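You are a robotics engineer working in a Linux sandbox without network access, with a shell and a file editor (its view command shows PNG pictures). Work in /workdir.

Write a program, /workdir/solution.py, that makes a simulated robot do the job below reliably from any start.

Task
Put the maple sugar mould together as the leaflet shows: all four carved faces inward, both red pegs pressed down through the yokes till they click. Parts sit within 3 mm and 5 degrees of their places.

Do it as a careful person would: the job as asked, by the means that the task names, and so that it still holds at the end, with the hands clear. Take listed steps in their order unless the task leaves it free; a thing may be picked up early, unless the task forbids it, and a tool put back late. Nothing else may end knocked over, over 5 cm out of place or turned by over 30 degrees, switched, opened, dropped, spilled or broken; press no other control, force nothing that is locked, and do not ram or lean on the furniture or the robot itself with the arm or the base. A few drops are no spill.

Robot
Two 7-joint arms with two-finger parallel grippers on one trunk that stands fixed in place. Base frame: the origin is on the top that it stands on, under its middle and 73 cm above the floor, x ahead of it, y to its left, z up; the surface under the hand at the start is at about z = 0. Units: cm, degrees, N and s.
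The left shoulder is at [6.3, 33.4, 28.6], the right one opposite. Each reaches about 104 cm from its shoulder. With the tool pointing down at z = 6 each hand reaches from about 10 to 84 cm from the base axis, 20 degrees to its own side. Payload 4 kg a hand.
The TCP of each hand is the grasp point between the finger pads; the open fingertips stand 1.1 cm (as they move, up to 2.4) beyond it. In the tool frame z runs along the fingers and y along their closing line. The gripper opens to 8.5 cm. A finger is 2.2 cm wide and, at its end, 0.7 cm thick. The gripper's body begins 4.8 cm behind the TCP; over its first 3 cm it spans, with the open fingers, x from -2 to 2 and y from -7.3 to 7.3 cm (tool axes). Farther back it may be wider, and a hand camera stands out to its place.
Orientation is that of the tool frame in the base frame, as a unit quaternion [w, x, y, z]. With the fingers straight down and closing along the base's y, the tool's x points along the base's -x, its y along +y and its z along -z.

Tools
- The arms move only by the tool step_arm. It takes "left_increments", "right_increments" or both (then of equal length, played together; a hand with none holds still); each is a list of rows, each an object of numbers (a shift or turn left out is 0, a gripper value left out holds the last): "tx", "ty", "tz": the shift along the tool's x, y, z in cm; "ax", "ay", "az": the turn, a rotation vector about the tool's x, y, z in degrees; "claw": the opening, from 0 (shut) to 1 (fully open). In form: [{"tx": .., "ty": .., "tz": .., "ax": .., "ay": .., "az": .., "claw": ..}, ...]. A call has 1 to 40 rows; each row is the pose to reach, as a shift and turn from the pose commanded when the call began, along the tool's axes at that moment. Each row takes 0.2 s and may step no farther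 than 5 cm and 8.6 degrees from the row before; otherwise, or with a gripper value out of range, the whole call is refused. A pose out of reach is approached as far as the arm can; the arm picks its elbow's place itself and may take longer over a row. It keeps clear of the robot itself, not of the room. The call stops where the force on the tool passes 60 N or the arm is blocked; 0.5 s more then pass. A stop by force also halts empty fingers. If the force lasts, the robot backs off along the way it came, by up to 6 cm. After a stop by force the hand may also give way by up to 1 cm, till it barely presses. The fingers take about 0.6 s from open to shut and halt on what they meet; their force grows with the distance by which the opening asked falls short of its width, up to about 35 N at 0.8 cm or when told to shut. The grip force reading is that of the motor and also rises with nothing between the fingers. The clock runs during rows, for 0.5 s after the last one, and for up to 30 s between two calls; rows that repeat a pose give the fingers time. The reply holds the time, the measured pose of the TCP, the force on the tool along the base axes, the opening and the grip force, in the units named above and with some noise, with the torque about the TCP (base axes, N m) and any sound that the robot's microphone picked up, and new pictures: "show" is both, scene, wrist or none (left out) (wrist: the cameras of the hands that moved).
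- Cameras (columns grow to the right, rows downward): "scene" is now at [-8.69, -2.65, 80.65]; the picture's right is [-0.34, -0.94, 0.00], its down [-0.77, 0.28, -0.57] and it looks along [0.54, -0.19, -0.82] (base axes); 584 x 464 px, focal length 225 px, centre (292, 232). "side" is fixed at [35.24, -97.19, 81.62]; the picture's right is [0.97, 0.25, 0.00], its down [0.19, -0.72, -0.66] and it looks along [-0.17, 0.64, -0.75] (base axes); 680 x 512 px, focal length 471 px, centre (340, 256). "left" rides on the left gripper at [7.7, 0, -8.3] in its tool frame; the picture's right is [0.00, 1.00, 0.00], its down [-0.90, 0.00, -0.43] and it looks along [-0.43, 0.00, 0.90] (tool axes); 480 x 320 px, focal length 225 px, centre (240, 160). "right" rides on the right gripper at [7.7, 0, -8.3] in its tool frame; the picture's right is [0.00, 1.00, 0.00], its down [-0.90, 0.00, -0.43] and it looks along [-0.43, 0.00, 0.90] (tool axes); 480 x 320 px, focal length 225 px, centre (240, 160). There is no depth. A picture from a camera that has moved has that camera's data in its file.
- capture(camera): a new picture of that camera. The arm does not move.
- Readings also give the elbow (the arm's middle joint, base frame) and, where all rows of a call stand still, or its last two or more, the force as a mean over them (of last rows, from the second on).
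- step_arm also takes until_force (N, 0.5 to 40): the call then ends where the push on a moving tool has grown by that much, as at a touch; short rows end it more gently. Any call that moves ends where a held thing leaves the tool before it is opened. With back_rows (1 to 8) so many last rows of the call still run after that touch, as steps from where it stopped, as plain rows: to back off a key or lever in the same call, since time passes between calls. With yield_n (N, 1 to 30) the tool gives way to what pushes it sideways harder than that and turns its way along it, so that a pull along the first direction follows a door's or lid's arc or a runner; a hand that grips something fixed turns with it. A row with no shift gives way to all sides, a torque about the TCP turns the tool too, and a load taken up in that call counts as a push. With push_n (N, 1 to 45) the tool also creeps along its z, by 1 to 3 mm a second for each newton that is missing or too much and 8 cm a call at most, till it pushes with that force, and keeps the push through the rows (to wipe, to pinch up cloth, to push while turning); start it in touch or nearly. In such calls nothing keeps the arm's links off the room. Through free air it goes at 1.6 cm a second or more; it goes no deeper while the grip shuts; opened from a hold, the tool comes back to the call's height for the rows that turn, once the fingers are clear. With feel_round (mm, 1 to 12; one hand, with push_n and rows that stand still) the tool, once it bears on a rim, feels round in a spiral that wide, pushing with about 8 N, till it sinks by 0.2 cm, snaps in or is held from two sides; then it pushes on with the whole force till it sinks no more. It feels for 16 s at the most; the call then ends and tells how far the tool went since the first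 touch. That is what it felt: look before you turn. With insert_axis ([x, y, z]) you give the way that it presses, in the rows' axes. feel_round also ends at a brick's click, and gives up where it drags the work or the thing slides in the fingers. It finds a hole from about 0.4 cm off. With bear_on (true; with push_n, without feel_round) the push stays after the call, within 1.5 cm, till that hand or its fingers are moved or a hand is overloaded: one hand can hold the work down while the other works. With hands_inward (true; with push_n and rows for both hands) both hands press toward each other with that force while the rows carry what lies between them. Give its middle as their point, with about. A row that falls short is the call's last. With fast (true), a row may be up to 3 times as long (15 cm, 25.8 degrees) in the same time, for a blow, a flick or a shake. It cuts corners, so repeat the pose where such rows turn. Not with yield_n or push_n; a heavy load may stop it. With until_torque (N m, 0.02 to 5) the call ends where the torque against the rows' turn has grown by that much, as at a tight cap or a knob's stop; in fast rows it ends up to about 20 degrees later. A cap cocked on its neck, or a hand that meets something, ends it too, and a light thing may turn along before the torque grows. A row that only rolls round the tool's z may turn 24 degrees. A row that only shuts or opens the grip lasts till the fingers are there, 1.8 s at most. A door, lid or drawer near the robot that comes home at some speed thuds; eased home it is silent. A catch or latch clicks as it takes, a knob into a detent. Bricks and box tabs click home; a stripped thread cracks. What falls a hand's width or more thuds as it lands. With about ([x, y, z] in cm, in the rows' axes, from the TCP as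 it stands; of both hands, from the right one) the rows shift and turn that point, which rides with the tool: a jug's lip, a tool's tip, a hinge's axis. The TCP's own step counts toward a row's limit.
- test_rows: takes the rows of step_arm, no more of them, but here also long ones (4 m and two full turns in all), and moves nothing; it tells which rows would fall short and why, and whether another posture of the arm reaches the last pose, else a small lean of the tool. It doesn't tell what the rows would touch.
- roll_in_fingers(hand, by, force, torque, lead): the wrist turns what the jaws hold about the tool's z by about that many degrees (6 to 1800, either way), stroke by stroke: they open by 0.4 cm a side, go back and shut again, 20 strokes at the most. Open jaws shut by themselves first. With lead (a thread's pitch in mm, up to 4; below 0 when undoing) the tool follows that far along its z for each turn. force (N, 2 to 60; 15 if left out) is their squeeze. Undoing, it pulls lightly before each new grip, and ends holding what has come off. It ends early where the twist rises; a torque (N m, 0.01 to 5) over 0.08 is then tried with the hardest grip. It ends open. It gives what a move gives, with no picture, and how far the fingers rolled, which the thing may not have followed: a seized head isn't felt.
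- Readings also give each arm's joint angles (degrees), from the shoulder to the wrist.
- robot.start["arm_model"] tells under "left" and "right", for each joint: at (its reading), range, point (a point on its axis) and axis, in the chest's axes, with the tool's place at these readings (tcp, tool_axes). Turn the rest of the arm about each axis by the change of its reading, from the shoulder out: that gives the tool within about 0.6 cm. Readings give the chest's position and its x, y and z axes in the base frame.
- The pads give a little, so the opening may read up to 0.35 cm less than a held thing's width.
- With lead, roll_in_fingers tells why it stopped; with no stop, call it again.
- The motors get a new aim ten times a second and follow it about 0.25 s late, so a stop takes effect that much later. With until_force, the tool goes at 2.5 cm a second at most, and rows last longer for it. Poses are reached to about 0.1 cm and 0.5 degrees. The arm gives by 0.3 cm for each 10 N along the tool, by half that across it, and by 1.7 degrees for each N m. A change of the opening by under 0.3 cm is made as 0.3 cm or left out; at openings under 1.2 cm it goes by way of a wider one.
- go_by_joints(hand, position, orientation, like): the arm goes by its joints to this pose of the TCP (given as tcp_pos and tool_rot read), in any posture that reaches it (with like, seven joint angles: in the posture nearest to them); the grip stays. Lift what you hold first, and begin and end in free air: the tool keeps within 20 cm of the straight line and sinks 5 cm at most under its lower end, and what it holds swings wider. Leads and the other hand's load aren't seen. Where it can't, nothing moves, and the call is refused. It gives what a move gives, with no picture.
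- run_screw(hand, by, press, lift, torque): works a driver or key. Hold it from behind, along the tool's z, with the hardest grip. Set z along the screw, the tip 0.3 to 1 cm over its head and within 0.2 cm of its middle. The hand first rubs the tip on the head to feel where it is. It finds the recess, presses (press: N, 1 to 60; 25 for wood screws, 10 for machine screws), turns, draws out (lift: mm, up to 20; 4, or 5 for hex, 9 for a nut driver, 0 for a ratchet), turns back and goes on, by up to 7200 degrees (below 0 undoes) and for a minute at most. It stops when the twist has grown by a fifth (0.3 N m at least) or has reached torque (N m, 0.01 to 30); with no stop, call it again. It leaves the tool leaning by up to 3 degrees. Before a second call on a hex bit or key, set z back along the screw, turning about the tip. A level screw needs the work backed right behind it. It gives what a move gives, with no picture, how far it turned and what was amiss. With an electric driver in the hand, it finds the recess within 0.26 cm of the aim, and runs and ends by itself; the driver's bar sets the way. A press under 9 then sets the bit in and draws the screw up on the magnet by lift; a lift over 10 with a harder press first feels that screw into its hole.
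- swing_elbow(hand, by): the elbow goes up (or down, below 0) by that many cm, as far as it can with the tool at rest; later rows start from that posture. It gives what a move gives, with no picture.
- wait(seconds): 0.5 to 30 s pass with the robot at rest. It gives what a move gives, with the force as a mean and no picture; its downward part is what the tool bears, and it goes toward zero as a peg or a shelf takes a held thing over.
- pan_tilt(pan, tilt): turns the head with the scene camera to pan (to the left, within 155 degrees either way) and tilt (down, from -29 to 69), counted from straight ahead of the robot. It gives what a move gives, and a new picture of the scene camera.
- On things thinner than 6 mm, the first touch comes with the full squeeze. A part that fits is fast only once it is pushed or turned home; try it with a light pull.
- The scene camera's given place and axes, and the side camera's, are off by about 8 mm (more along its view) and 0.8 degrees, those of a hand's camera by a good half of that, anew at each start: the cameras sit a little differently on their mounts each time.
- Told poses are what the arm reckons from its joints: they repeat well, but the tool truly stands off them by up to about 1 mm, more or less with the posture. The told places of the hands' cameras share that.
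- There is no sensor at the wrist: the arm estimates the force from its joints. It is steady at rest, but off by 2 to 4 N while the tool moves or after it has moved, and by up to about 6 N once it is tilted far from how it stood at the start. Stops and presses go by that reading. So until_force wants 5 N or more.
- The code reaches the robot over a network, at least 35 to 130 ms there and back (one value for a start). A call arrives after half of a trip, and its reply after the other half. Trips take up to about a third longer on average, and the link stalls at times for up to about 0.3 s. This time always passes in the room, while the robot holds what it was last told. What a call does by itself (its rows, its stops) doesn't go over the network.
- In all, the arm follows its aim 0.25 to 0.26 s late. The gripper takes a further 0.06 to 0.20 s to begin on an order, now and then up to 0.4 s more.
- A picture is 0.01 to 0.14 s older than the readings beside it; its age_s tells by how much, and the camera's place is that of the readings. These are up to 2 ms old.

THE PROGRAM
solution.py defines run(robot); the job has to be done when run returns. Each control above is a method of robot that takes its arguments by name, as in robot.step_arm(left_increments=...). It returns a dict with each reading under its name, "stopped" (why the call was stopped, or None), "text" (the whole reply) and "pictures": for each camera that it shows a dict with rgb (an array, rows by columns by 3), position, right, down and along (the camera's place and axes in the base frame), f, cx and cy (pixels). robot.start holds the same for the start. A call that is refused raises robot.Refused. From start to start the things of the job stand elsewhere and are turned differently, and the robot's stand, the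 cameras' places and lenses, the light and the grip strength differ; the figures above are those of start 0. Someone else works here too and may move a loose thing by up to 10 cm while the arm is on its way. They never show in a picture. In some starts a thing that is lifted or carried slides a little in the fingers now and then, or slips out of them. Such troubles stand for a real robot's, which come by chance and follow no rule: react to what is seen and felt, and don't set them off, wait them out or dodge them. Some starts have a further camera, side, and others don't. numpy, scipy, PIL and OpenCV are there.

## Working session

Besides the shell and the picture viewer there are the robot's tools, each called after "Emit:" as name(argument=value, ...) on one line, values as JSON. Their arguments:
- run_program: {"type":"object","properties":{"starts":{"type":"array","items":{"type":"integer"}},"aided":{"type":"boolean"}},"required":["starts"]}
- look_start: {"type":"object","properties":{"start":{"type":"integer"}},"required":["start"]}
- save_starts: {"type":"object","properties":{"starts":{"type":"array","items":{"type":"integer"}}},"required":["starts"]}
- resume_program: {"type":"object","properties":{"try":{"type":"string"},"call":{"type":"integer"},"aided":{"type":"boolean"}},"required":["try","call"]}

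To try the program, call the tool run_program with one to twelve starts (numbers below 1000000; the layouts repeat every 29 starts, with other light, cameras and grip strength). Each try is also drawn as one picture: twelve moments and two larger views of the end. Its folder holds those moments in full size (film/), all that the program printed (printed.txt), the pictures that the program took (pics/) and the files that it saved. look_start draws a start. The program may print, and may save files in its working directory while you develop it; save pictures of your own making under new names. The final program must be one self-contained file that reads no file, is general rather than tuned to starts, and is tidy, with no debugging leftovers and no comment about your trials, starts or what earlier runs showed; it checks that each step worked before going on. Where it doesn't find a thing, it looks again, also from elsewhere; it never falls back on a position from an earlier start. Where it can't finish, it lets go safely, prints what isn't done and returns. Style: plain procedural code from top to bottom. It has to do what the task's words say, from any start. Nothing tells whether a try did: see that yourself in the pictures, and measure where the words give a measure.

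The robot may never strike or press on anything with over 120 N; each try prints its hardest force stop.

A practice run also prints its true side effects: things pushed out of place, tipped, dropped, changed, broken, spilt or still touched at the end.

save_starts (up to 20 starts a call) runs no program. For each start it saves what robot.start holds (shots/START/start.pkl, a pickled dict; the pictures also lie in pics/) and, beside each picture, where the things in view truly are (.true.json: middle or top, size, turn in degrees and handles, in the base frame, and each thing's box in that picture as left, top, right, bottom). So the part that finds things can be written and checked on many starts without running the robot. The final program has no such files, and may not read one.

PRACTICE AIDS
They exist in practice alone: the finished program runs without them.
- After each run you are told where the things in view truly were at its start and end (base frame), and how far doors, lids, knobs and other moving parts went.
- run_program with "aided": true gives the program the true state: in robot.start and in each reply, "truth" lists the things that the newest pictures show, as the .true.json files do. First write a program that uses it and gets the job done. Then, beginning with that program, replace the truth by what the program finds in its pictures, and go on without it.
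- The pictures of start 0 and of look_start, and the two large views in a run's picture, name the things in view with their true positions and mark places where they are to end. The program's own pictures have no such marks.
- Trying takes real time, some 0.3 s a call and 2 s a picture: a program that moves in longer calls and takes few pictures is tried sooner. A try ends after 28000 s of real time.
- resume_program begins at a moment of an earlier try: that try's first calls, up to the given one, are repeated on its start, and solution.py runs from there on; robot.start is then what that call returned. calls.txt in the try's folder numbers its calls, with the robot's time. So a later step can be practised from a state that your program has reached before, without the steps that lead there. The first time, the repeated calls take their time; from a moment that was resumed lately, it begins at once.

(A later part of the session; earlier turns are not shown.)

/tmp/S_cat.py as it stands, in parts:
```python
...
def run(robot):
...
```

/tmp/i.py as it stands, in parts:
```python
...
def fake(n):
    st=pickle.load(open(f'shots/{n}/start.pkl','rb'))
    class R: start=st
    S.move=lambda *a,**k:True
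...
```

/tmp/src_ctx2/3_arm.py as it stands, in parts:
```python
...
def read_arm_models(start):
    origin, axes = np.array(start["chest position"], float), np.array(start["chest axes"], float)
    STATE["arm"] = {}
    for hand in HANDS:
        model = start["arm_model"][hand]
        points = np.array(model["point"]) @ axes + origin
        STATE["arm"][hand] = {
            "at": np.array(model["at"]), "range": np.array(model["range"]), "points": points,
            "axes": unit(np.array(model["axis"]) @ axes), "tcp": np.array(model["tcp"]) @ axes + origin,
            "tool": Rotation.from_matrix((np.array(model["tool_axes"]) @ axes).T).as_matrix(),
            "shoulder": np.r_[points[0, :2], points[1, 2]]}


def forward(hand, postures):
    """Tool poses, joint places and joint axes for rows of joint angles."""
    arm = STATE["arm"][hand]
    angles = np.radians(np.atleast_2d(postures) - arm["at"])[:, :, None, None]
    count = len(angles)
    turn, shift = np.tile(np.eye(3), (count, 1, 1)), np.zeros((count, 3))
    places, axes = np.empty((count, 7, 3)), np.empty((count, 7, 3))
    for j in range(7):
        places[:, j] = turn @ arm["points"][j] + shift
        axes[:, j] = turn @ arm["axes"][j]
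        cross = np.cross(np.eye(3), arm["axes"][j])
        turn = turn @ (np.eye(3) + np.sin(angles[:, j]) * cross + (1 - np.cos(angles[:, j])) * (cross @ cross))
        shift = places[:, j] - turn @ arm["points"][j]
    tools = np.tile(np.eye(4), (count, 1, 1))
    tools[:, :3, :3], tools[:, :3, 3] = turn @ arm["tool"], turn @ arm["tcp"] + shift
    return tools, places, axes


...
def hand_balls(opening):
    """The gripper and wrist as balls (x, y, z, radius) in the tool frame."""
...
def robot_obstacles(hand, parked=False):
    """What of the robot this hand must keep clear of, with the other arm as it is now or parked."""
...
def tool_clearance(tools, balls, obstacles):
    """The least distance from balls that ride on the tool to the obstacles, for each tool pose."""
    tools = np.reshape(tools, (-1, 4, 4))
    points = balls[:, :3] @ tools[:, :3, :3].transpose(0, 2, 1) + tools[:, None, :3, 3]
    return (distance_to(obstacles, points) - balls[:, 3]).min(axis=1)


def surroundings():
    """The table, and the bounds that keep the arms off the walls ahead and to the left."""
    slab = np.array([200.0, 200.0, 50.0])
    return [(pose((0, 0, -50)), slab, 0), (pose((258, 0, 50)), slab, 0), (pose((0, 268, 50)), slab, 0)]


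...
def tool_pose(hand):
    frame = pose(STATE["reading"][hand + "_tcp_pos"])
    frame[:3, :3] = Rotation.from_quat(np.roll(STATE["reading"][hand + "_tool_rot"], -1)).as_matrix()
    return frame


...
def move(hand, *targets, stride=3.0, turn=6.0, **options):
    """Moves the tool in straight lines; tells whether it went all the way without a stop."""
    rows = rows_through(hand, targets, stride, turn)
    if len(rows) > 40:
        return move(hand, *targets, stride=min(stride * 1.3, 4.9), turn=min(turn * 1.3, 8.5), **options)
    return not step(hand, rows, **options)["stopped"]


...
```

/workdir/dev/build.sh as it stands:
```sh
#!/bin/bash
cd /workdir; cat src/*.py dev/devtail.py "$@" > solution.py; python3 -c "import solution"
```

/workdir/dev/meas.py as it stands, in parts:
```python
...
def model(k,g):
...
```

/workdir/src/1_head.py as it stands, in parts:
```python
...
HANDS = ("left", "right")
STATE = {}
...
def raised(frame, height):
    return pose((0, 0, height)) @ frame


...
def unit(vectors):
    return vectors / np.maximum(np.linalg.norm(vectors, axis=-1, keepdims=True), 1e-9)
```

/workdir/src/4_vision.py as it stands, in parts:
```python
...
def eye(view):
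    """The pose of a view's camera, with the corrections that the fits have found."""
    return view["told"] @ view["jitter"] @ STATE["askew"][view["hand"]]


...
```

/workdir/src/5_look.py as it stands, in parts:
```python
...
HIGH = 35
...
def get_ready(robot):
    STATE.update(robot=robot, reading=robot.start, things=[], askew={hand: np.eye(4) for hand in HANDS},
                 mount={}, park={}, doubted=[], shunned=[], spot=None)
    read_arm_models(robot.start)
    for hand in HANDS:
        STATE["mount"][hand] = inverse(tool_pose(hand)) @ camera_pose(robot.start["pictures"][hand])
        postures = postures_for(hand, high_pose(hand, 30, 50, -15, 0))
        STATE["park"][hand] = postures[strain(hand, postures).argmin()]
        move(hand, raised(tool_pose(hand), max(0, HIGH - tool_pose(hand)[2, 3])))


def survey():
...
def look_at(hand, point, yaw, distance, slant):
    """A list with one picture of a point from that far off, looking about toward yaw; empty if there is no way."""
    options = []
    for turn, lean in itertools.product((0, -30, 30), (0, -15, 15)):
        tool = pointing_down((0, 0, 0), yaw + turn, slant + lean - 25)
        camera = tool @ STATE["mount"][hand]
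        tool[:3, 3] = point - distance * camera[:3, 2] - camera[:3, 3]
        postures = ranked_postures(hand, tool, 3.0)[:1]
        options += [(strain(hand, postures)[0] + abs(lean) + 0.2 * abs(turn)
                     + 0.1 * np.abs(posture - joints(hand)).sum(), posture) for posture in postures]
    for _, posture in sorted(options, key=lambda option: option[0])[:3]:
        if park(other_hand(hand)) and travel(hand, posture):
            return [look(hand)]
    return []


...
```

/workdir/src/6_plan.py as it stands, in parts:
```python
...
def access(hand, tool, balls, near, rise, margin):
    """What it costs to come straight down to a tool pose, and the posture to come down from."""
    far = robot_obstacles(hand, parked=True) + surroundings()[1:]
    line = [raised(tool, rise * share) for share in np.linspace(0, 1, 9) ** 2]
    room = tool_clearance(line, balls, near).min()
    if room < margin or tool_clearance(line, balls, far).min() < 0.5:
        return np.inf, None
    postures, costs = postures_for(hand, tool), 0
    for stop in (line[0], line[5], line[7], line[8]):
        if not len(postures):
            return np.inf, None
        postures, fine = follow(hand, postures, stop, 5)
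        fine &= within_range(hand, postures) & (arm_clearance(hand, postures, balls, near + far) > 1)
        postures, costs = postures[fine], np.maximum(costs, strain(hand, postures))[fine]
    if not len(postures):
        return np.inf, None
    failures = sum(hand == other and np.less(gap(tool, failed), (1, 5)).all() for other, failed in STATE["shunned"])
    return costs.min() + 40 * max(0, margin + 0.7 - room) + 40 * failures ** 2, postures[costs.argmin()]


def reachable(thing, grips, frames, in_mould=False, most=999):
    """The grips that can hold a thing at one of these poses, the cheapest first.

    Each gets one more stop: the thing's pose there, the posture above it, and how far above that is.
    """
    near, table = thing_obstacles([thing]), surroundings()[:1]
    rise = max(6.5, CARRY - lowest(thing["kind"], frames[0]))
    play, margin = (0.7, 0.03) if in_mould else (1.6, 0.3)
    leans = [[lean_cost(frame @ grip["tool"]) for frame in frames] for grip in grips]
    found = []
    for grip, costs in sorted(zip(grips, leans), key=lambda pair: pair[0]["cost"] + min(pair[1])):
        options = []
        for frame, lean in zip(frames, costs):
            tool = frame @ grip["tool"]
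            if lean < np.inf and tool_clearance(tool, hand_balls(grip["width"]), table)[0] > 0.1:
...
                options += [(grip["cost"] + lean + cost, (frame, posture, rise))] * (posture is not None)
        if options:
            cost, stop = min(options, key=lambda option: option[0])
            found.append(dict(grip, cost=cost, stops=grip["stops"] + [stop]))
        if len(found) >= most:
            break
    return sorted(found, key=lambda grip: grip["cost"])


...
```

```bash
    STATE["trying"] = [(hand, tool)]
    tool = inverse(base_pose()) @ tool
    set_opening(hand, 0)
    if not come_above(hand, posture):
        return False
    view = look(hand)
    fit_mould([view])
    if not is_as_known(of_kind("base"), 0.5):
        return False
    home = true_tool(view, base_pose() @ tool)
    step_down_to(hand, raised(home, 1.6))
    for preload in (0, 0.4):
        move(hand, raised(home, -0.3), stride=0.1, until_force=6)
        note("touch", tool_pose(hand)[2, 3] - home[2, 3], force(hand))
        if preload:
            move(hand, raised(tool_pose(hand), -preload), stride=0.1)
        move(hand, raised(tool_pose(hand), -2.4), stride=0.1, until_force=38)
        peg["clicked"] = "snap" in STATE["reading"]["text"] or "click" in STATE["reading"]["text"]
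        note("pressed", tool_pose(hand)[2, 3] - home[2, 3], force(hand), peg["clicked"], list(STATE["reading"])[-6:])
        move(hand, raised(home, 1.2), stride=0.5)
        if peg["clicked"]:
            break
    move(hand, raised(home, 7))
    return peg["clicked"]


# ---------------------------------------------------------------- the job

MOST_STEPS, MOST_FAILURES = 70, 14


def next_step():
    """Does the next thing that the mould needs; tells whether that went as meant."""
    for peg in placed_parts():
        if peg["kind"] == "peg" and not peg["clicked"] and not held_parts():
            return press(peg)
    kind = next(kind for kind in PLACES if free_places(kind))
    for part in loose_ones(kind):
        if not part["faced"]:
            find_carving(part)
    plan = plan_move(kind)
    if not plan:
        note("NO PLAN", kind)
        return False
    part, grip, place = plan
    note("plan", kind, grip["hand"], grip["cost"], twist(grip["tool"]), "stage" if place is None else "mould", twist(grip["stops"][-1][0]))
    STATE["trying"] = [(grip["hand"], stop[0] @ grip["tool"]) for stop in grip["stops"]]
    if not (part["hand"] or pick(part, grip)):
        return False
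    return put_down(part, grip) if place is None else put_in(part, grip, place)


def back_off():
    """After a failure: notes where it was and what fell, and takes the hands up from among the things."""
    STATE["shunned"] += STATE["trying"]
    hands = [hand for hand, _ in STATE["trying"][:1]]
    STATE["spot"] = np.r_[tool_pose(hands[0])[:2, 3], 0] if hands else base_pose()[:3, 3]
    forget([part for part in held_parts() if not is_held(part)])
    for hand in hands:
        move(hand, raised(tool_pose(hand), max(0, 21 - tool_pose(hand)[2, 3])), stride=1.5)


def is_done():
    return not any(map(free_places, PLACES)) and all(peg["clicked"] for peg in of_kind("peg"))


def run(robot):
    get_ready(robot)
    sure, failures = False, 0
    for _ in range(MOST_STEPS):
        STATE["trying"] = []
        if not sure:
            sure = find_everything()
        elif is_done():
            refind_mould(look_round(base_pose()[:3, 3], 34))
            if is_done():
                break
            STATE["spot"], sure = base_pose()[:3, 3], False
        elif not next_step():
            note("FAILED")
            back_off()
            sure, failures = False, failures + 1
            if failures > STOP_AFTER:
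                break
    for hand in HANDS:
        park(hand)
    print("Done." if is_done() else "Not done.", failures)
EOF
cat >> dev/devtail.py <<'EOF'
STOP_AFTER = 3
EOF
sed -i 's/    start = STATE\["random"\].uniform(0, 120) if "random" in STATE else 0/    start = 40 * len(STATE["shunned"])/; s/near + table \* 0, rise/near, rise/' src/5_look.py src/6_plan.py
sed -i 's/^exec(compile/S.note=lambda *a:print(*a) if os.environ.get("V") else None\nexec(compile/' dev/off.py
dev/build.sh
cat > /tmp/i.py <<'EOF'
import sys;sys.path.insert(0,'dev')
from off import *
def fake(n):
    st=pickle.load(open(f'shots/{n}/start.pkl','rb'))
    class R: start=st
    S.move=lambda *a,**k:True
    S.get_ready(R); S.STATE['things']=[S.new_thing(t['kind'],t['pose']) for t in truth(n)]
def solve():
    out=[]
    for _ in range(16):
        kinds=[k for k in S.PLACES if S.free_places(k) and S.loose_ones(k)]
        if not kinds: break
        kind=kinds[0]; p=S.plan_move(kind)
        if not p:
            out.append(kind+'-NONE'); t=S.loose_ones(kind)[0]; t['place']=S.free_places(kind)[0]; t['pose']=S.base_pose()@t['place']; continue
        t,g,pl=p; tilt=[round(np.degrees(np.arccos(np.clip(-(s[0]@g['tool'])[2,2],-1,1)))) for s in g['stops']]
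        out.append(f"{kind[0]}{g['hand'][0].upper()}{g['cost']:.0f}"+(f"/{tilt[0]},{tilt[1]}" if max(tilt) else '')+('*' if pl is None else ''))
        t['pose']=g['stops'][-1][0]; t['place']=pl
    return out
if __name__=='__main__':
  for n in range(int(sys.argv[1]),29,2):
    fake(n);t0=time.time(); out=solve()
    print(n,' '.join(out),f'{time.time()-t0:.0f}s',flush=True)
EOF
export OMP_NUM_THREADS=1; (timeout 560 python3 /tmp/i.py 0 > /tmp/j0.txt 2>&1 &  timeout 560 python3 /tmp/i.py 1 > /tmp/j1.txt 2>&1; wait); cat /tmp/j0.txt /tmp/j1.txt
```

```text
0 sL0 sR3 eR62/15,15 eL71/30,30 yL25 yR25 pR1 pR45/15,15 63s
2 sR83/15,15 sR102/30,30 eL0 eR111/45,45 yL25 yL25 pL1 pR12 80s
4 sL1 sR39 eL0 eL0 yL25 yR25 pR1 pR1 87s
6 sL71/15,15 sL42/15,15* sR0 eR0 eR41/15,15 yL25 yR27 pR1 pR7 97s
8 sR20 sL23 eL0 eR43/15,15 yL25 yR28 pR1 pR1 78s
10 sL34 sR68/30,30 eL7 eL86/30,30 yL25 yR65/15,15 pR1 pR1 74s
12 sR19 sR29 eR69/30,30 eL72/30,30 yR27 yL38 pR1 pR45/15,15 56s
1 sL23 sR45/15,15 eL42/15,15 eL82/30,30 yL25 yR82/15,15 pR1 pR1 67s
3 sL0 sL3 eR42/15,15 eL114/45,45 yR31 yR66/15,15 pR14 pR69/15,15 64s
5 sR38 sL69/30,30 eL0 eL27 yL25 yL35 pR1 pR1 63s
7 sL44/15,15 sR49/15,15 eL0 eL26 yL25 yR29 pR1 pL1 87s
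9 sL5 sL30 eL43/15,15 eR61/15,15 yR26 yR63/15,15 pR1 pR89/15,15 64s
11 sR0 sR25 eL0 eR44/15,15 yR25 yL25 pR1 pR1 64s
13 sL0 sR60/15,15 eL0 eL61/15,15 yR30 yL85/15,15 pR1 pL4 74s
15 sR0 sL3 eL0 eR75/30,30 yL25 yL31 pR1 pR1 64s
```

```bash
cd /workdir && export OMP_NUM_THREADS=1; cat > /tmp/p.py <<'EOF'
import sys;sys.path.insert(0,'/tmp')
from i import *
import cProfile,pstats
fake(9)
cProfile.run('print(solve())','/tmp/prof'); pstats.Stats('/tmp/prof').sort_stats('cumtime').print_stats(22)
EOF
python3 /tmp/p.py | cut -c1-140 | tail -32
```

```text
Mon Dec 28 06:03:10 2026    /tmp/prof

         64692429 function calls (64692421 primitive calls) in 74.863 seconds

   Ordered by: cumulative time
   List reduced from 181 to 22 due to restriction <22>

   ncalls  tottime  percall  cumtime  percall filename:lineno(function)
        1    0.000    0.000   74.863   74.863 {built-in method builtins.exec}
        1    0.000    0.000   74.863   74.863 <string>:1(<module>)
        1    0.001    0.001   74.863   74.863 /tmp/i.py:8(solve)
        8    0.002    0.000   74.862    9.358 /tmp/S_cat.py:1395(plan_move)
       32    0.120    0.004   74.337    2.323 /tmp/S_cat.py:1332(reachable)
     6539    0.231    0.000   72.440    0.011 /tmp/S_cat.py:1312(access)
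     9992    3.496    0.000   35.516    0.004 /tmp/S_cat.py:258(follow)
    62377    9.971    0.000   30.743    0.000 /tmp/S_cat.py:240(forward)
    29145   15.964    0.001   16.065    0.001 /tmp/S_cat.py:388(distance_to)
     7935    0.797    0.000   12.810    0.002 /tmp/S_cat.py:412(arm_clearance)
     6539    0.189    0.000   12.516    0.002 /tmp/S_cat.py:368(robot_obstacles)
    21210    0.316    0.000    9.574    0.000 /tmp/S_cat.py:399(tool_clearance)
    71929    3.224    0.000    8.967    0.000 /tmp/S_cat.py:346(rod)
     2812    0.431    0.000    7.403    0.003 /tmp/S_cat.py:281(postures_for)
     6539    0.078    0.000    5.911    0.001 /tmp/S_cat.py:354(fixed_robot)
   170860    1.204    0.000    1.605    0.000 /tmp/S_cat.py:20(pose)
```

```bash
cd /workdir && python3 - <<'EOF'
p='/workdir/src/3_arm.py'; s=open(p).read()
s=s.replace('''        STATE["arm"][hand] = {
            "at": np.array(model["at"]), "range": np.array(model["range"]), "points": points,
            "axes": unit(np.array(model["axis"]) @ axes), "tcp": np.array(model["tcp"]) @ axes + origin,
''','''        ways = unit(np.array(model["axis"]) @ axes)
        STATE["arm"][hand] = {
            "at": np.array(model["at"]), "range": np.array(model["range"]), "points": points, "axes": ways,
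            "crosses": np.cross(np.eye(3), ways[:, None]), "tcp": np.array(model["tcp"]) @ axes + origin,
''')
s=s.replace('''    places, axes = np.empty((count, 7, 3)), np.empty((count, 7, 3))
    for j in range(7):''','''    places, axes = np.empty((count, 7, 3)), np.empty((count, 7, 3))
    turns = np.eye(3) + np.sin(angles) * arm["crosses"] + (1 - np.cos(angles)) * (arm["crosses"] @ arm["crosses"])
    for j in range(7):''')
s=s.replace('''        cross = np.cross(np.eye(3), arm["axes"][j])
        turn = turn @ (np.eye(3) + np.sin(angles[:, j]) * cross + (1 - np.cos(angles[:, j])) * (cross @ cross))
''','''        turn = turn @ turns[:, j]
''')
open(p,'w').write(s)
p='/workdir/src/5_look.py'; s=open(p).read()
s=s.replace('''        move(hand, raised(tool_pose(hand), max(0, HIGH - tool_pose(hand)[2, 3])))
''','''        move(hand, raised(tool_pose(hand), max(0, HIGH - tool_pose(hand)[2, 3])))
    STATE["bounds"] = {hand: robot_obstacles(hand, parked=True) + surroundings()[1:] for hand in HANDS}
''')
open(p,'w').write(s)
p='/workdir/src/6_plan.py'; s=open(p).read()
s=s.replace('''    far = robot_obstacles(hand, parked=True) + surroundings()[1:]
''','''    far = STATE["bounds"][hand]
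''')
old=s[s.index('        options = []\n        for frame, lean in zip'):s.index('        if len(found) >= most:')]
new='''        best = np.inf, None
        for frame, lean in zip(frames, costs):
            tool = frame @ grip["tool"]
            if lean + 10 < best[0] and tool_clearance(tool, hand_balls(grip["width"]), table)[0] > 0.1:
                cost, posture = access(grip["hand"], tool, hand_balls(grip["width"] + play), near, rise, margin)
                if lean + cost < best[0]:
                    best = lean + cost, (frame, posture, rise)
        if best[1]:
            found.append(dict(grip, cost=grip["cost"] + best[0], stops=grip["stops"] + [best[1]]))
'''
s=s.replace(old,new)
open(p,'w').write(s)
EOF
dev/build.sh; export OMP_NUM_THREADS=1; sed -i 's/for n in range(int(sys.argv\[1\]),29,2):/for n in map(int,sys.argv[1:]):/' /tmp/i.py; (timeout 560 python3 /tmp/i.py 14 16 18 20 22 24 26 28 > /tmp/j0.txt 2>&1 &  timeout 560 python3 /tmp/i.py 17 19 21 23 25 27 9 > /tmp/j1.txt 2>&1; wait); cat /tmp/j0.txt /tmp/j1.txt
```

```text
14 sR0 sR65/15,15 eL0 eL15 yL25 yL69/15,15 pR1 pR1 22s
16 sR132/45,45 sL70/15,15* sR55/15,15 eL68/15,15 eR83/30,30 yR26 yL59 pR1 pR44 28s
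18 sL41/15,15 sL78/15,15 eR0 eR2 yL25 yR77/15,15 pL1 pR1 25s
20 sR0 sR28 eL44/15,15 eR64/30,30 yL25 yR26 pR1 pR10 23s
22 sL8 sL107/30,30 eL0 eL45/15,15 yR25 yL38 pR1 pR1 32s
24 sR0 sR20 eL0 eR44/15,15 yL25 yR32 pR1 pR3 25s
26 sL40/15,15 sL44/15,15 eR0 eR4 yR32 yR84/15,15 pL1 pR50/15,15 27s
28 sR34 sL66/15,15 eL15 eR32 yL25 yR25 pR1 pR1 27s
17 sL0 sL91/30,30 eL0 eR0 yR25 yR25 pR1 pR3 26s
19 sR19 sL64/30,30 eL0 eR5 yL25 yL33 pR1 pR1 26s
21 sL43/15,15 sR69/30,30 eR0 eL2 yL25 yR25 pR1 pR3 28s
23 sL4 sR47/15,15 eL0 eL40/15,15 yL25 yR64/15,15 pR1 pR1 24s
25 sL49/15,15 sR85/15,15 eL0 eL0 yL25 yR124/45,45 pR1 pR1 33s
27 sL0 sL28 eR62/30,30 eL139/45,45 yL25 yR102/45,45 pR49/15,15 pR90/30,30 22s
9 sL5 sL30 eL43/15,15 eR61/15,15 yR26 yR63/15,15 pR1 pR93/15,15 21s
```

Emit:
run_program(starts=[7,11,24,6,27,2])

```text
start 7: the program ran to its end; ended at 1014 s after 396 calls; force stops 0; side effects: none; picture: runs/008_start7/film.png
truly, at the start (base frame, cm): mould base middle [18.1, 10.1, 1.1], turned -165.0 degrees; mould side middle [21.3, 46.7, 3.3], turned -114.0 degrees; mould end middle [21.7, -13.8, 3.9], turned -83.0 degrees; notched yoke middle [9.3, -9.8, 1.5], turned -97.0 degrees; mould side middle [30.2, 36.5, 3.3], turned -91.0 degrees; mould end middle [20.6, -21.7, 3.9], turned -63.0 degrees; notched yoke middle [35.8, -35.2, 1.5], turned 47.0 degrees; locking peg middle [33.9, -22.0, 5.3], turned 56.0 degrees; locking peg middle [31.1, -26.1, 5.3], turned 56.0 degrees; water pitcher middle [46.2, 7.9, 9.5], turned 120.0 degrees; plastic tumbler middle [49.0, -28.0, 5.3], turned 90.0 degrees; plastic tumbler middle [46.0, -19.0, 5.3], turned 90.0 degrees; plastic tumbler middle [49.0, -10.0, 5.3], turned 90.0 degrees; peg block middle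 [32.5, -24.1, 1.6], turned -124.0 degrees; leaflet middle [45.3, 43.7, 13.3], turned -86.0 degrees
truly, at the end (base frame, cm): mould base middle [18.1, 10.1, 1.1], turned -165.0 degrees; mould side middle [19.0, 6.8, 4.7], turned -165.0 degrees; mould end middle [13.3, 8.8, 6.1], turned 105.0 degrees; notched yoke middle [10.9, 8.1, 7.5], turned -165.0 degrees; mould side middle [17.3, 13.4, 4.7], turned 15.0 degrees; mould end middle [23.0, 11.4, 6.1], turned -75.0 degrees; notched yoke middle [25.4, 12.0, 7.5], turned -165.0 degrees; locking peg middle [10.9, 8.1, 6.1], turned 16.0 degrees; locking peg middle [25.4, 12.0, 6.1], turned 15.0 degrees; leaflet middle [45.3, 43.7, 13.3], turned -86.0 degrees; plastic tumbler middle [49.0, -28.0, 5.3], turned 90.0 degrees; peg block middle [32.5, -24.1, 1.6], turned -124.0 degrees
Done. 1

start 11: the program ran to its end; ended at 990 s after 348 calls; force stops 0; side effects: none; picture: runs/008_start11/film.png
truly, at the start (base frame, cm): mould base middle [15.0, 4.2, 1.1], turned -86.0 degrees; mould side middle [28.0, 20.4, 3.3], turned -89.0 degrees; mould end middle [31.9, -25.4, 3.9], turned -118.0 degrees; notched yoke middle [41.5, -59.8, 1.5], turned -72.0 degrees; mould side middle [39.4, 4.7, 3.3], turned -68.0 degrees; mould end middle [27.2, -44.5, 3.9], turned -87.0 degrees; notched yoke middle [24.4, -14.1, 1.5], turned 5.0 degrees; locking peg middle [36.3, -38.2, 5.3], turned 109.0 degrees; locking peg middle [37.9, -42.9, 5.3], turned 109.0 degrees; water pitcher middle [51.2, -17.1, 9.5], turned 120.0 degrees; leaflet middle [56.2, 16.8, 13.3], turned -89.0 degrees; plastic tumbler middle [51.0, -44.0, 5.3], turned 90.0 degrees; peg block middle [37.1, -40.5, 1.6], turned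 -71.0 degrees; plastic tumbler middle [54.0, -35.0, 5.3], turned 90.0 degrees; plastic tumbler middle [54.0, -53.0, 5.3], turned 90.0 degrees
truly, at the end (base frame, cm): mould base middle [15.0, 4.2, 1.1], turned -86.0 degrees; mould side middle [18.4, 4.5, 4.7], turned -86.0 degrees; mould end middle [28.6, 8.1, 0.7], turned -24.0 degrees; notched yoke middle [41.5, -59.8, 1.5], turned -72.0 degrees; mould side middle [11.6, 4.0, 4.7], turned 94.0 degrees; mould end middle [15.3, -0.8, 6.1], turned -176.0 degrees; notched yoke middle [24.4, -14.1, 1.5], turned 5.0 degrees; locking peg middle [36.3, -38.2, 5.3], turned 109.0 degrees; locking peg middle [37.9, -42.9, 5.3], turned 109.0 degrees; cubby 11 door middle [17.9, 77.1, 37.8], turned to 0.0 degrees (shut 0.0, open 95.0); cubby 12 door middle [47.9, 77.1, 37.8], turned to 0.0 degrees (shut 0.0, open 95.0); peg block middle [37.1, -40.5, 1.6], turned -71.0 degrees; plastic tumbler middle [51.0, -44.0, 5.3], turned 90.0 degrees; plastic tumbler middle [54.0, -53.0, 5.3], turned 90.0 degrees; plastic tumbler middle [54.0, -35.0, 5.3], turned 90.0 degrees
truly, parts that move: cubby 12 door turns from 0 (shut) to 95 (open) degrees: 0 at the start, 0 to 0 on the way, 0 at the end; cubby 11 door turns from 0 (shut) to 95 (open) degrees: 0 at the start, 0 to 0 on the way, 0 at the end
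Not done. 4

start 24: the program ran to its end; ended at 1470 s after 548 calls; force stops 0; side effects: none; picture: runs/008_start24/film.png
truly, at the start (base frame, cm): mould base middle [18.8, -4.3, 1.1], turned 91.0 degrees; mould side middle [22.4, 32.3, 3.3], turned -125.0 degrees; mould end middle [33.5, -21.4, 3.9], turned -121.0 degrees; notched yoke middle [29.3, -51.9, 1.5], turned -34.0 degrees; mould side middle [31.1, 24.6, 3.3], turned -90.0 degrees; mould end middle [27.1, -37.0, 3.9], turned -57.0 degrees; notched yoke middle [7.1, -15.6, 1.5], turned 27.0 degrees; locking peg middle [37.5, -37.9, 5.3], turned 80.0 degrees; locking peg middle [36.7, -42.8, 5.3], turned 80.0 degrees; water pitcher middle [51.2, -7.1, 9.5], turned 120.0 degrees; plastic tumbler middle [51.0, -34.0, 5.3], turned 90.0 degrees; peg block middle [37.1, -40.3, 1.6], turned -100.0 degrees; plastic tumbler middle [54.0, -43.0, 5.3], turned 90.0 degrees; plastic tumbler middle [54.0, -25.0, 5.3], turned 90.0 degrees; leaflet middle [51.6, 28.1, 13.3], turned -98.0 degrees
truly, at the end (base frame, cm): mould base middle [18.7, -4.0, 1.1], turned 90.0 degrees; mould side middle [15.4, -4.1, 4.7], turned 90.0 degrees; mould end middle [18.7, 1.0, 6.1], turned 0.0 degrees; notched yoke middle [18.7, 3.4, 7.5], turned 90.0 degrees; mould side middle [22.2, -4.1, 4.7], turned -90.0 degrees; mould end middle [18.8, -9.0, 6.1], turned -180.0 degrees; notched yoke middle [18.8, -11.6, 7.5], turned 90.0 degrees; locking peg middle [18.8, -11.6, 6.1], turned 91.0 degrees; locking peg middle [18.7, 3.4, 6.1], turned 90.0 degrees; peg block middle [37.1, -40.3, 1.6], turned -100.0 degrees; plastic tumbler middle [54.0, -43.0, 5.3], turned 90.0 degrees; cubby 11 door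 middle [17.9, 87.1, 37.8], turned to 0.0 degrees (shut 0.0, open 95.0); plastic tumbler middle [51.0, -34.0, 5.3], turned 90.0 degrees; leaflet middle [51.6, 28.1, 13.3], turned -98.0 degrees; cubby 12 door middle [47.9, 87.1, 37.8], turned to 0.0 degrees (shut 0.0, open 95.0)
truly, parts that move: cubby 12 door turns from 0 (shut) to 95 (open) degrees: 0 at the start, 0 to 0 on the way, 0 at the end; cubby 11 door turns from 0 (shut) to 95 (open) degrees: 0 at the start, 0 to 0 on the way, 0 at the end
Done. 3

start 6: the program ran to its end; ended at 1773 s after 628 calls; force stops 0; side effects: sugar side is still touched; picture: runs/008_start6/film.png
truly, at the start (base frame, cm): mould base middle [21.6, 23.4, 1.1], turned -90.0 degrees; mould side middle [10.0, 52.7, 3.3], turned -110.0 degrees; mould end middle [17.0, -2.2, 3.9], turned -73.0 degrees; notched yoke middle [30.7, 3.3, 1.5], turned -96.0 degrees; mould side middle [34.0, 48.8, 3.3], turned -90.0 degrees; mould end middle [9.2, -12.8, 3.9], turned -117.0 degrees; notched yoke middle [27.5, -28.6, 1.5], turned 110.0 degrees; locking peg middle [32.8, -16.3, 5.3], turned 89.0 degrees; locking peg middle [32.7, -21.3, 5.3], turned 89.0 degrees; leaflet middle [49.6, 52.1, 13.3], turned -88.0 degrees; plastic tumbler middle [46.0, -9.0, 5.3], turned 90.0 degrees; plastic tumbler middle [49.0, 0.0, 5.3], turned 90.0 degrees; plastic tumbler middle [49.0, -18.0, 5.3], turned 90.0 degrees; water pitcher middle [46.2, 17.9, 9.5], turned 120.0 degrees; peg block middle [32.8, -18.8, 1.6], turned -91.0 degrees
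truly, at the end (base frame, cm): mould base middle [30.9, -53.1, 27.9], turned 15.0 degrees; mould side middle [31.8, -56.4, 31.3], turned -165.0 degrees; mould end middle [26.1, -54.5, 32.9], turned 105.0 degrees; notched yoke middle [23.7, -55.2, 34.4], turned 15.0 degrees; mould side middle [30.1, -49.9, 31.9], turned 15.0 degrees; mould end middle [35.8, -51.9, 32.9], turned -75.0 degrees; notched yoke middle [38.2, -51.3, 34.5], turned 15.0 degrees; locking peg middle [38.2, -51.3, 33.0], turned -165.0 degrees; locking peg middle [23.7, -55.2, 33.0], turned -165.0 degrees; leaflet middle [49.6, 52.1, 13.3], turned -88.0 degrees; water pitcher middle [46.2, 17.9, 9.5], turned 120.0 degrees
Not done. 4

start 27: the program ran to its end; ended at 1249 s after 556 calls; force stops 0; side effects: sugar yoke is still touched; picture: runs/008_start27/film.png
truly, at the start (base frame, cm): mould base middle [14.0, -17.9, 1.1], turned -4.0 degrees; mould side middle [14.6, 1.2, 3.3], turned -97.0 degrees; mould end middle [29.4, -44.4, 3.9], turned -83.0 degrees; notched yoke middle [29.2, -30.3, 1.5], turned 6.0 degrees; mould side middle [27.3, 1.2, 3.3], turned -119.0 degrees; mould end middle [19.0, -54.6, 3.9], turned -110.0 degrees; notched yoke middle [17.1, -38.8, 1.5], turned -18.0 degrees; locking peg middle [36.1, -54.9, 5.3], turned 85.0 degrees; locking peg middle [35.7, -59.9, 5.3], turned 85.0 degrees; plastic tumbler middle [49.0, -58.0, 5.3], turned 90.0 degrees; plastic tumbler middle [46.0, -49.0, 5.3], turned 90.0 degrees; plastic tumbler middle [49.0, -40.0, 5.3], turned 90.0 degrees; peg block middle [35.9, -57.4, 1.6], turned -95.0 degrees; leaflet middle [51.3, 15.3, 13.3], turned -90.0 degrees; water pitcher middle [46.2, -22.1,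 9.5], turned 120.0 degrees
truly, at the end (base frame, cm): mould base middle [13.7, -17.8, 1.1], turned -3.0 degrees; mould side middle [13.5, -21.2, 4.7], turned 177.0 degrees; mould end middle [8.8, -17.5, 6.1], turned 86.0 degrees; notched yoke middle [6.3, -17.4, 7.5], turned -3.0 degrees; mould side middle [14.0, -14.4, 4.7], turned -3.0 degrees; mould end middle [18.7, -18.0, 6.1], turned -93.0 degrees; notched yoke middle [32.1, -49.5, 29.5], turned -75.0 degrees; locking peg middle [36.1, -54.9, 5.3], turned 85.0 degrees; locking peg middle [35.7, -59.9, 5.3], turned 85.0 degrees; cubby 12 door middle [42.9, 72.1, 37.8], turned to 0.0 degrees (shut 0.0, open 95.0); cubby 11 door middle [12.9, 72.1, 37.8], turned to 0.0 degrees (shut 0.0, open 95.0); plastic tumbler middle [46.0, -49.0, 5.3], turned 90.0 degrees; peg block middle [35.9, -57.4, 1.6], turned -95.0 degrees; plastic tumbler middle [49.0, -58.0, 5.3], turned 90.0 degrees; plastic tumbler middle [49.0, -40.0, 5.3], turned 90.0 degrees; cubby 8 door middle [42.9, 72.1, 67.8], turned to 0.0 degrees (shut 0.0, open 95.0)
truly, parts that move: cubby 12 door turns from 0 (shut) to 95 (open) degrees: 0 at the start, 0 to 0 on the way, 0 at the end; cubby 11 door turns from 0 (shut) to 95 (open) degrees: 0 at the start, 0 to 0 on the way, 0 at the end; cubby 8 door turns from 0 (shut) to 95 (open) degrees: 0 at the start, 0 to 0 on the way, 0 at the end; cubby 7 door turns from 0 (shut) to 95 (open) degrees: 0 at the start, 0 to 0 on the way, 0 at the end
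Not done. 4

start 2: the program ran to its end; ended at 1391 s after 633 calls; force stops 0; side effects: none; picture: runs/008_start2/film.png
truly, at the start (base frame, cm): mould base middle [17.9, 5.0, 1.1], turned -109.0 degrees; mould side middle [18.5, 34.6, 3.3], turned -84.0 degrees; mould end middle [20.2, -23.6, 3.9], turned -116.0 degrees; notched yoke middle [29.9, -14.4, 1.5], turned 52.0 degrees; mould side middle [24.5, 37.9, 3.3], turned -92.0 degrees; mould end middle [17.8, -35.5, 3.9], turned -94.0 degrees; notched yoke middle [10.3, -21.5, 1.5], turned 132.0 degrees; locking peg middle [30.0, -26.7, 5.3], turned 97.0 degrees; locking peg middle [30.6, -31.7, 5.3], turned 97.0 degrees; plastic tumbler middle [49.0, -38.0, 5.3], turned 90.0 degrees; plastic tumbler middle [46.0, -29.0, 5.3], turned 90.0 degrees; water pitcher middle [46.2, -2.1, 9.5], turned 120.0 degrees; plastic tumbler middle [49.0, -20.0, 5.3], turned 90.0 degrees; peg block middle [30.3, -29.2, 1.6], turned -83.0 degrees; leaflet middle [46.9, 35.7, 13.3], turned -96.0 degrees
truly, at the end (base frame, cm): mould base middle [17.7, 5.4, 1.1], turned -110.0 degrees; mould side middle [14.6, 6.5, 4.7], turned 70.0 degrees; mould end middle [19.5, 10.1, 6.1], turned -20.0 degrees; notched yoke middle [20.4, 12.4, 7.5], turned 70.0 degrees; mould side middle [21.0, 4.2, 4.7], turned -110.0 degrees; mould end middle [16.1, 0.7, 6.1], turned 160.0 degrees; notched yoke middle [15.2, -1.7, 7.5], turned -110.0 degrees; locking peg middle [15.2, -1.7, 6.1], turned 51.0 degrees; locking peg middle [20.4, 12.3, 6.1], turned 40.0 degrees; leaflet middle [46.9, 35.7, 13.3], turned -96.0 degrees; plastic tumbler middle [49.0, -38.0, 5.3], turned 90.0 degrees; peg block middle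 [30.3, -29.2, 1.6], turned -83.0 degrees; plastic tumbler middle [46.0, -29.0, 5.3], turned 90.0 degrees; cubby 12 door middle [42.9, 92.1, 37.8], turned to 0.0 degrees (shut 0.0, open 95.0)
truly, parts that move: cubby 11 door turns from 0 (shut) to 95 (open) degrees: 0 at the start, 0 to 0 on the way, 0 at the end; cubby 12 door turns from 0 (shut) to 95 (open) degrees: 0 at the start, 0 to 0 on the way, 0 at the end
Done. 2
```

```bash
cd /workdir && f(){ grep -v -E "\] (around|mould|miss|held|refit|last|found|seated\?|carving|picked)" $1 | sed 's/stopped in row//; s/the force on the tool changed.*/force/' | cut -c1-170; }; echo == 6; f runs/008_start6/log.txt
```

```text
== 6
[86 280s] down 0 [-0.036 -0.001  0.044 -0.039  0.15   0.05 ] [ 2.2 -0.6  4.2]
[90 286s] placed [ 0.13   0.119  0.181  1.147 -0.68   0.078] 0.940 289.100
[90 286s] plan side left 42.259 [ -0.439   0.      6.24    0.    165.      0.   ] stage [32. -6.  0.  0.  0. 30.]
[106 328s] put down 0.061
[131 377s] down 0 [ 0.068 -0.01   0.084 -0.061 -0.164 -0.281] [ 0.2 -2.   4.3]
[135 382s] placed [ 0.045 -0.063  0.144 -0.458 -0.442 -0.356] 0.972 301.600
[149 413s] SLID
[151 416s] SLID
[155 426s] SLID
[155 426s] down 0 [-0.823  0.029  0.087  0.023  7.235 -0.167] [ 0.7 -0.7  0.1]
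[157 430s] SLID
[159 433s] SLID
[163 443s] SLID
[163 443s] down 1 [  1.171   0.071  -0.378  -0.025 -10.298   0.19 ] [ 0.5 -0.2  1.8]
[165 448s] SLID
[167 450s] SLID
[171 460s] down 2 [ 0.025 -0.056 -0.006 -0.146 -0.137  0.273] [0.1 0.3 3.9]
[175 465s] placed [0.039 0.03  0.074 0.915 0.177 0.086] 0.898 83.400
[191 491s] SLID
[194 498s] STOP step_arm  8 (right hand): force
[195 498s] SLID
[195 498s] down 0 [-0.221  0.052  3.693  0.119  0.827 -0.564] [1.5 0.2 1.1]
[197 501s] SLID
[199 504s] SLID
[202 511s] STOP step_arm  5 (right hand): force
[203 511s] SLID
[203 511s] down 1 [-0.377 -0.142  5.461 -0.296  6.969 -0.341] [ 1.1 -1.2  0.9]
[205 514s] SLID
[207 516s] SLID
[210 523s] STOP step_arm  6 (right hand): force
[211 523s] SLID
[211 523s] down 2 [-0.448 -0.024  5.381  0.088  9.229 -0.216] [ 0.9 -0.8  1.2]
[213 526s] SLID
[215 528s] SLID
[218 536s] STOP step_arm  6 (right hand): force
[219 536s] SLID
[219 536s] down 3 [-0.575 -0.028  5.433  0.053  8.303 -0.248] [1.3 0.  1. ]
[221 539s] SLID
[223 541s] SLID
[226 549s] STOP step_arm  10 (right hand): force
[227 549s] SLID
[227 549s] down 4 [-0.583  0.023  4.684 -0.165 10.203 -0.126] [ 0.4 -0.9  0.6]
[229 552s] SLID
[231 554s] SLID
[234 562s] STOP step_arm  10 (right hand): force
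[235 562s] SLID
[235 562s] down 5 [ 0.144 -0.099  3.685  0.117 -1.937  0.213] [0.2 0.9 0.4]
[237 565s] SLID
[239 568s] SLID
[242 575s] STOP step_arm  10 (right hand): force
[243 575s] SLID
[243 575s] down 6 [-0.608  0.062  4.274  0.199 10.748 -0.064] [0.5 0.7 1. ]
[245 579s] SLID
[247 581s] SLID
[251 592s] SLID
[251 592s] down 7 [-0.19  -0.059  0.121 -0.043  0.284  0.319] [-0.5  0.7  0.7]
[255 599s] placed [ 0.059 -0.026  0.12   0.539 -1.438  0.525] 0.907 95.700
[276 633s] down 0 [-0.009  0.001 -0.025 -0.35   0.291  0.065] [0.2 0.5 0.5]
[280 638s] placed [-0.078  0.029 -0.139  0.477 -0.392  0.17 ] 0.892 175.500
[298 683s] DOUBT base 0.473 252.000
[298 683s] FAILED
[354 840s] down 0 [-0.039  0.044 -0.005 -0.11   0.153  0.699] [0.4 0.2 5.4]
[358 844s] placed [ 0.008  0.092 -0.088 -0.271 -0.243  0.368] 0.820 177.200
[372 894s] SLID
[380 906s] SLID
[380 906s] down 0 [ 0.352  0.066  0.135  0.356 -3.078 -0.485] [ 0.4 -0.8  5.7]
[382 912s] SLID
[388 924s] SLID
[388 924s] down 1 [ 0.263  0.061  0.226  0.359 -2.79  -0.255] [ 0.8 -1.5  4. ]
[398 940s] STOP step_arm  14 (right hand): force
[398 940s] touch 0.689 [0.9 1.2 1.6]
[399 946s] SOUND heard: snap
[399 946s] pressed 0.069 [-0.1 -5.9 31.2] True ['right_elbow', "right joints allow a turn about the tool's z of", 'chest position', 'chest axes', 'heard', 'pictures']
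[424 999s] down 0 [-0.078  0.153  0.164  0.001  0.122 -0.301] [-0.2 -0.2  4.6]
[434 1019s] STOP step_arm  16 (right hand): force
[434 1019s] touch 0.713 [1.7 1.4 2. ]
[435 1024s] SOUND heard: snap
[435 1024s] pressed 0.063 [ 1.8 -1.7 21.6] True ['right_elbow', "right joints allow a turn about the tool's z of", 'chest position', 'chest axes', 'heard', 'pictures']
[516 1276s] DOUBT side 0.065 260.800
[516 1276s] FAILED
[566 1468s] plan side right 0.100 [  -0.048   -0.018    6.319    0.109 -179.887    0.002] stage [  32.    0.    0.   -0.   -0. -120.]
[570 1520s] STOP step_arm  12 (right hand): force
[570 1520s] FAILED
[622 1711s] plan side right 0.087 [  -0.067   -0.016    6.329    0.112 -179.91    -0.001] stage [ 32.   0.   0.  -0.  -0. -90.]
[626 1761s] STOP step_arm  12 (right hand): force
[626 1761s] FAILED
[628 1773s] cpu 274.218
```

```bash
cd /workdir && sed -n '/^\[435/,/^\[570/p' runs/008_start6/log.txt | cut -c1-200 | head -50; echo; sed -n '/^\[135/,/^\[175/p' runs/008_start6/log.txt | grep -E "plan|held|picked|refit|down|miss" | cut -c1-170
```

```text
[435 1024s] SOUND heard: snap
[435 1024s] pressed 0.063 [ 1.8 -1.7 21.6] True ['right_elbow', "right joints allow a turn about the tool's z of", 'chest position', 'chest axes', 'heard', 'pictures']
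[447 1049s] seated? side [ 0.08  -0.05  -0.079 -0.529  0.182  0.051] 0.857 449.400
[447 1049s] seated? side [-0.09   0.279 -0.019  2.35  -0.083 -0.005] 0.949 456.600
[447 1049s] seated? end [-0.078 -0.177 -0.012 -0.592  0.226  0.421] 0.823 163.000
[447 1049s] seated? end [-0.042  0.2   -0.042  1.296  0.624  0.465] 0.906 160.100
[447 1049s] seated? yoke [-0.041  0.103 -0.079 -0.185 -0.394 -0.119] 0.902 413.500
[447 1049s] seated? yoke [ 0.012 -0.006  0.016 -0.052 -0.403 -0.377] 0.849 402.900
[483 1171s] seated? side [ 0.025 -0.085  0.067 -0.401  0.071 -0.023] 0.897 1910.200
[483 1171s] seated? end [-0.    -0.067  0.009 -0.168 -0.478  0.417] 0.859 1062.800
[483 1171s] seated? end [-0.117  0.101 -0.028  0.902  1.304  1.257] 0.870 717.300
[483 1171s] seated? yoke [-0.023  0.097 -0.032  0.841 -0.113 -0.039] 0.880 1526.500
[483 1171s] seated? yoke [ 0.001  0.007 -0.043  0.749 -0.159  0.055] 0.831 1059.900
[483 1171s] found side [((0.91), 2134, [25.4, 23.6, 1.4, 1.7, -1.9, -89.5])]
[483 1171s] found block [((0.97), 1323, [32.8, -19.0, 0.0, -0.0, -0.0, -90.9])]
[483 1171s] found end []
[483 1171s] found yoke []
[483 1171s] found peg [21.731 16.111 10.025] [ 21.814  16.067   1.339  -0.07   -0.047 -89.527] 0.000
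[483 1171s] found peg [21.651 30.994 10.053] [ 21.69   31.066   1.32   -0.07   -0.047 -89.527] 0.000
[492 1201s] seated? side [ 0.023 -0.08   0.062 -0.415  0.06  -0.005] 0.900 2585.100
[492 1201s] seated? end [-0.015 -0.047  0.001 -0.052 -0.317  0.248] 0.843 1389.300
[492 1201s] seated? end [-0.051  0.114 -0.037  0.811  0.684  0.201] 0.863 1023.000
[492 1201s] seated? yoke [-0.026  0.081 -0.043  0.822 -0.064  0.031] 0.884 2041.200
[492 1201s] seated? yoke [-0.013  0.028 -0.042  1.028 -0.137  0.067] 0.836 1434.400
[492 1201s] found side [((0.89), 2852, [25.4, 23.7, 1.4, 1.7, -1.9, -89.6])]
[492 1201s] found block [((0.97), 1336, [32.8, -19.0, 0.0, -0.0, -0.0, -90.9])]
[492 1201s] found end []
[492 1201s] found yoke []
[492 1201s] found peg [21.741 16.11  10.007] [ 21.814  16.086   1.336  -0.054  -0.04  -89.556] 0.000
[492 1201s] found peg [21.662 31.011 10.032] [ 21.698  31.086   1.32   -0.054  -0.04  -89.556] 0.000
[501 1237s] carving side [1.025 0.027] 22
[501 1237s] plan side right 6.111 [  0.      0.      6.298   0.    180.      0.   ] mould [ 25.156  23.613   1.428  -0.054  -0.04  -89.556]
[506 1263s] refit side [-0.025  0.079 -0.003  0.     0.003  0.079] 0.914 203.400
[506 1263s] around [('side', (0.92), 203)]
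[508 1266s] refit side [-0.059  0.005  0.    -0.    -0.003 -0.084] 0.919 168.000
[510 1269s] refit side [ 0.02  -0.001 -0.     0.     0.002  0.016] 0.900 141.400
[511 1270s] picked [-0.045 -0.066  0.086 -0.074  0.006 -0.11 ] 1.480
[516 1276s] held [-0.003  0.018 -0.065 -0.001 -0.119  0.07 ] 0.475 [ 0.01   0.017  0.001 -0.004  0.593  0.09 ] 0.473 106
[516 1276s] mould [((0.3), 68), ((0.07), 260), ((0.06), 48), ((0.18), 98), ((0.11), 43), ((0.0), 96), ((0.0), 0), ((0.0), 45)]
[516 1276s] DOUBT side 0.065 260.800
[516 1276s] FAILED
[552 1395s] seated? side [-0.13  -0.128 -0.94   1.379  1.697 -0.654] 0.435 1175.700
[552 1395s] seated? end [ 0.156  0.217  0.117  0.388 -1.446 -0.944] 0.217 335.200
[552 1395s] seated? end [ 0.313 -0.194 -0.854 -0.768  2.211 -0.119] 0.391 200.100
[552 1395s] seated? yoke [-0.333  0.182 -0.112  2.12   4.106  2.154] 0.201 773.900
[552 1395s] seated? yoke [-0.191  0.215 -0.493  2.428  5.726  2.865] 0.293 401.400
[552 1395s] found side [((0.49), 1195, [40.8, 41.7, 0.5, -0.3, 2.4, 91.0]), ((0.34), 1967, [58.6, -13.5, 6.6, 127.5, -127.0, 0.0])]
[552 1395s] found block [((0.61), 1091, [32.8, -19.0, 0.0, -0.0, -0.1, -91.0])]
[552 1395s] found end [((0.24), 616, [44.6, 36.9, 2.3, -4.8, -0.3, 176.7]), ((0.22), 1035, [59.2, -22.6, 3.1, -71.7, 67.7, 71.7]), ((0.22), 1050, [58.9, 7.8, 3.1, 69.4, 69.2, -69.4])]
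[552 1395s] found yoke [((0.26), 1282, [62.1, 2.5, -0.0, 0.0, 0.0, -89.9]), ((0.28), 419, [43.7, 49.7, 5.5, 2.6, 5.5, 4.5]), ((0.22), 1000, [4.6, 2.1, 1.0, 11.1, 121.8, 121.8])]

[135 382s] plan end right 0.280 [   0.       0.       7.399 -180.       0.       0.   ] mould [21.631 28.425  2.192 -0.088 -0.008  0.278]
[138 396s] refit end [ 0.006 -0.005 -0.     0.001  0.     0.702] 0.880 137.200
[140 400s] refit end [-0.06  -0.047 -0.     0.001  0.     0.08 ] 0.858 164.000
[142 402s] refit end [-0.039  0.013  0.     0.002 -0.     0.029] 0.914 134.000
[143 404s] picked [-0.032  0.061 -0.081  0.263 -0.033 -0.078] 1.400
[147 412s] held [ 0.032  0.026  0.042 -0.009 -0.037  0.035] 0.821 [ 0.036  0.026  0.046 -0.009 -0.141  0.035] 0.823 1
[147 412s] miss [ 0.056  0.086 -2.893  0.256 -0.099 -0.48 ]
[149 413s] held [ 0.023  0.018  0.049  0.006 -0.052  0.023] 0.600 [ 0.414  0.03  -0.184 -0.013 -7.412  0.034] 0.766 106
[149 413s] miss [ 0.706 -0.001 -0.864  0.136 -7.474  0.062]
[151 416s] held [-0.015  0.002  0.013 -0.012 -0.    -0.002] 0.683 [-0.418 -0.01   0.353  0.017  7.431 -0.018] 0.848 106
[151 416s] miss [-0.572 -0.059 -0.058 -0.073  7.404  0.013]
[155 426s] held [ 0.022 -0.005 -0.015  0.002 -0.006 -0.009] 0.611 [ 0.167 -0.004 -0.032  0.    -7.441 -0.004] 0.761 106
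[155 426s] down 0 [-0.823  0.029  0.087  0.023  7.235 -0.167] [ 0.7 -0.7  0.1]
[157 430s] held [ 0.074  0.01  -0.057 -0.005  0.066  0.011] 0.512 [ 0.293  0.013 -0.271 -0.009  0.13   0.011] 0.761 106
[157 430s] miss [ 0.619  0.024 -1.073 -0.074 -7.063  0.112]
[159 433s] held [-0.012  0.002  0.012 -0.008 -0.005 -0.002] 0.713 [-0.417 -0.013  0.36   0.021  7.39  -0.02 ] 0.851 106
[159 433s] miss [-0.552  0.037 -0.023 -0.184  7.075  0.223]
[163 443s] held [ 0.011 -0.001 -0.006  0.001 -0.019 -0.004] 0.642 [-0.085 -0.003  0.465  0.001 10.039 -0.005] 0.790 106
[163 443s] down 1 [  1.171   0.071  -0.378  -0.025 -10.298   0.19 ] [ 0.5 -0.2  1.8]
[165 448s] held [-0.006 -0.001  0.009  0.004 -0.017 -0.003] 0.273 [  0.546   0.013  -0.058  -0.007 -16.591   0.024] 0.702 106
[165 448s] miss [ 0.675 -0.005 -0.527  0.063 -6.252 -0.049]
[167 450s] held [ 0.004  0.004 -0.004 -0.022  0.018 -0.005] 0.648 [-0.375 -0.009 -0.32   0.022  6.52  -0.015] 0.832 106
[167 450s] miss [-0.496 -0.012 -0.598 -0.036  6.303  0.073]
[171 460s] held [ 0.031  0.    -0.019  0.    -0.001 -0.001] 0.839 [ 0.114  0.006 -0.12  -0.001  0.374  0.008] 0.839 1
[171 460s] down 2 [ 0.025 -0.056 -0.006 -0.146 -0.137  0.273] [0.1 0.3 3.9]
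```

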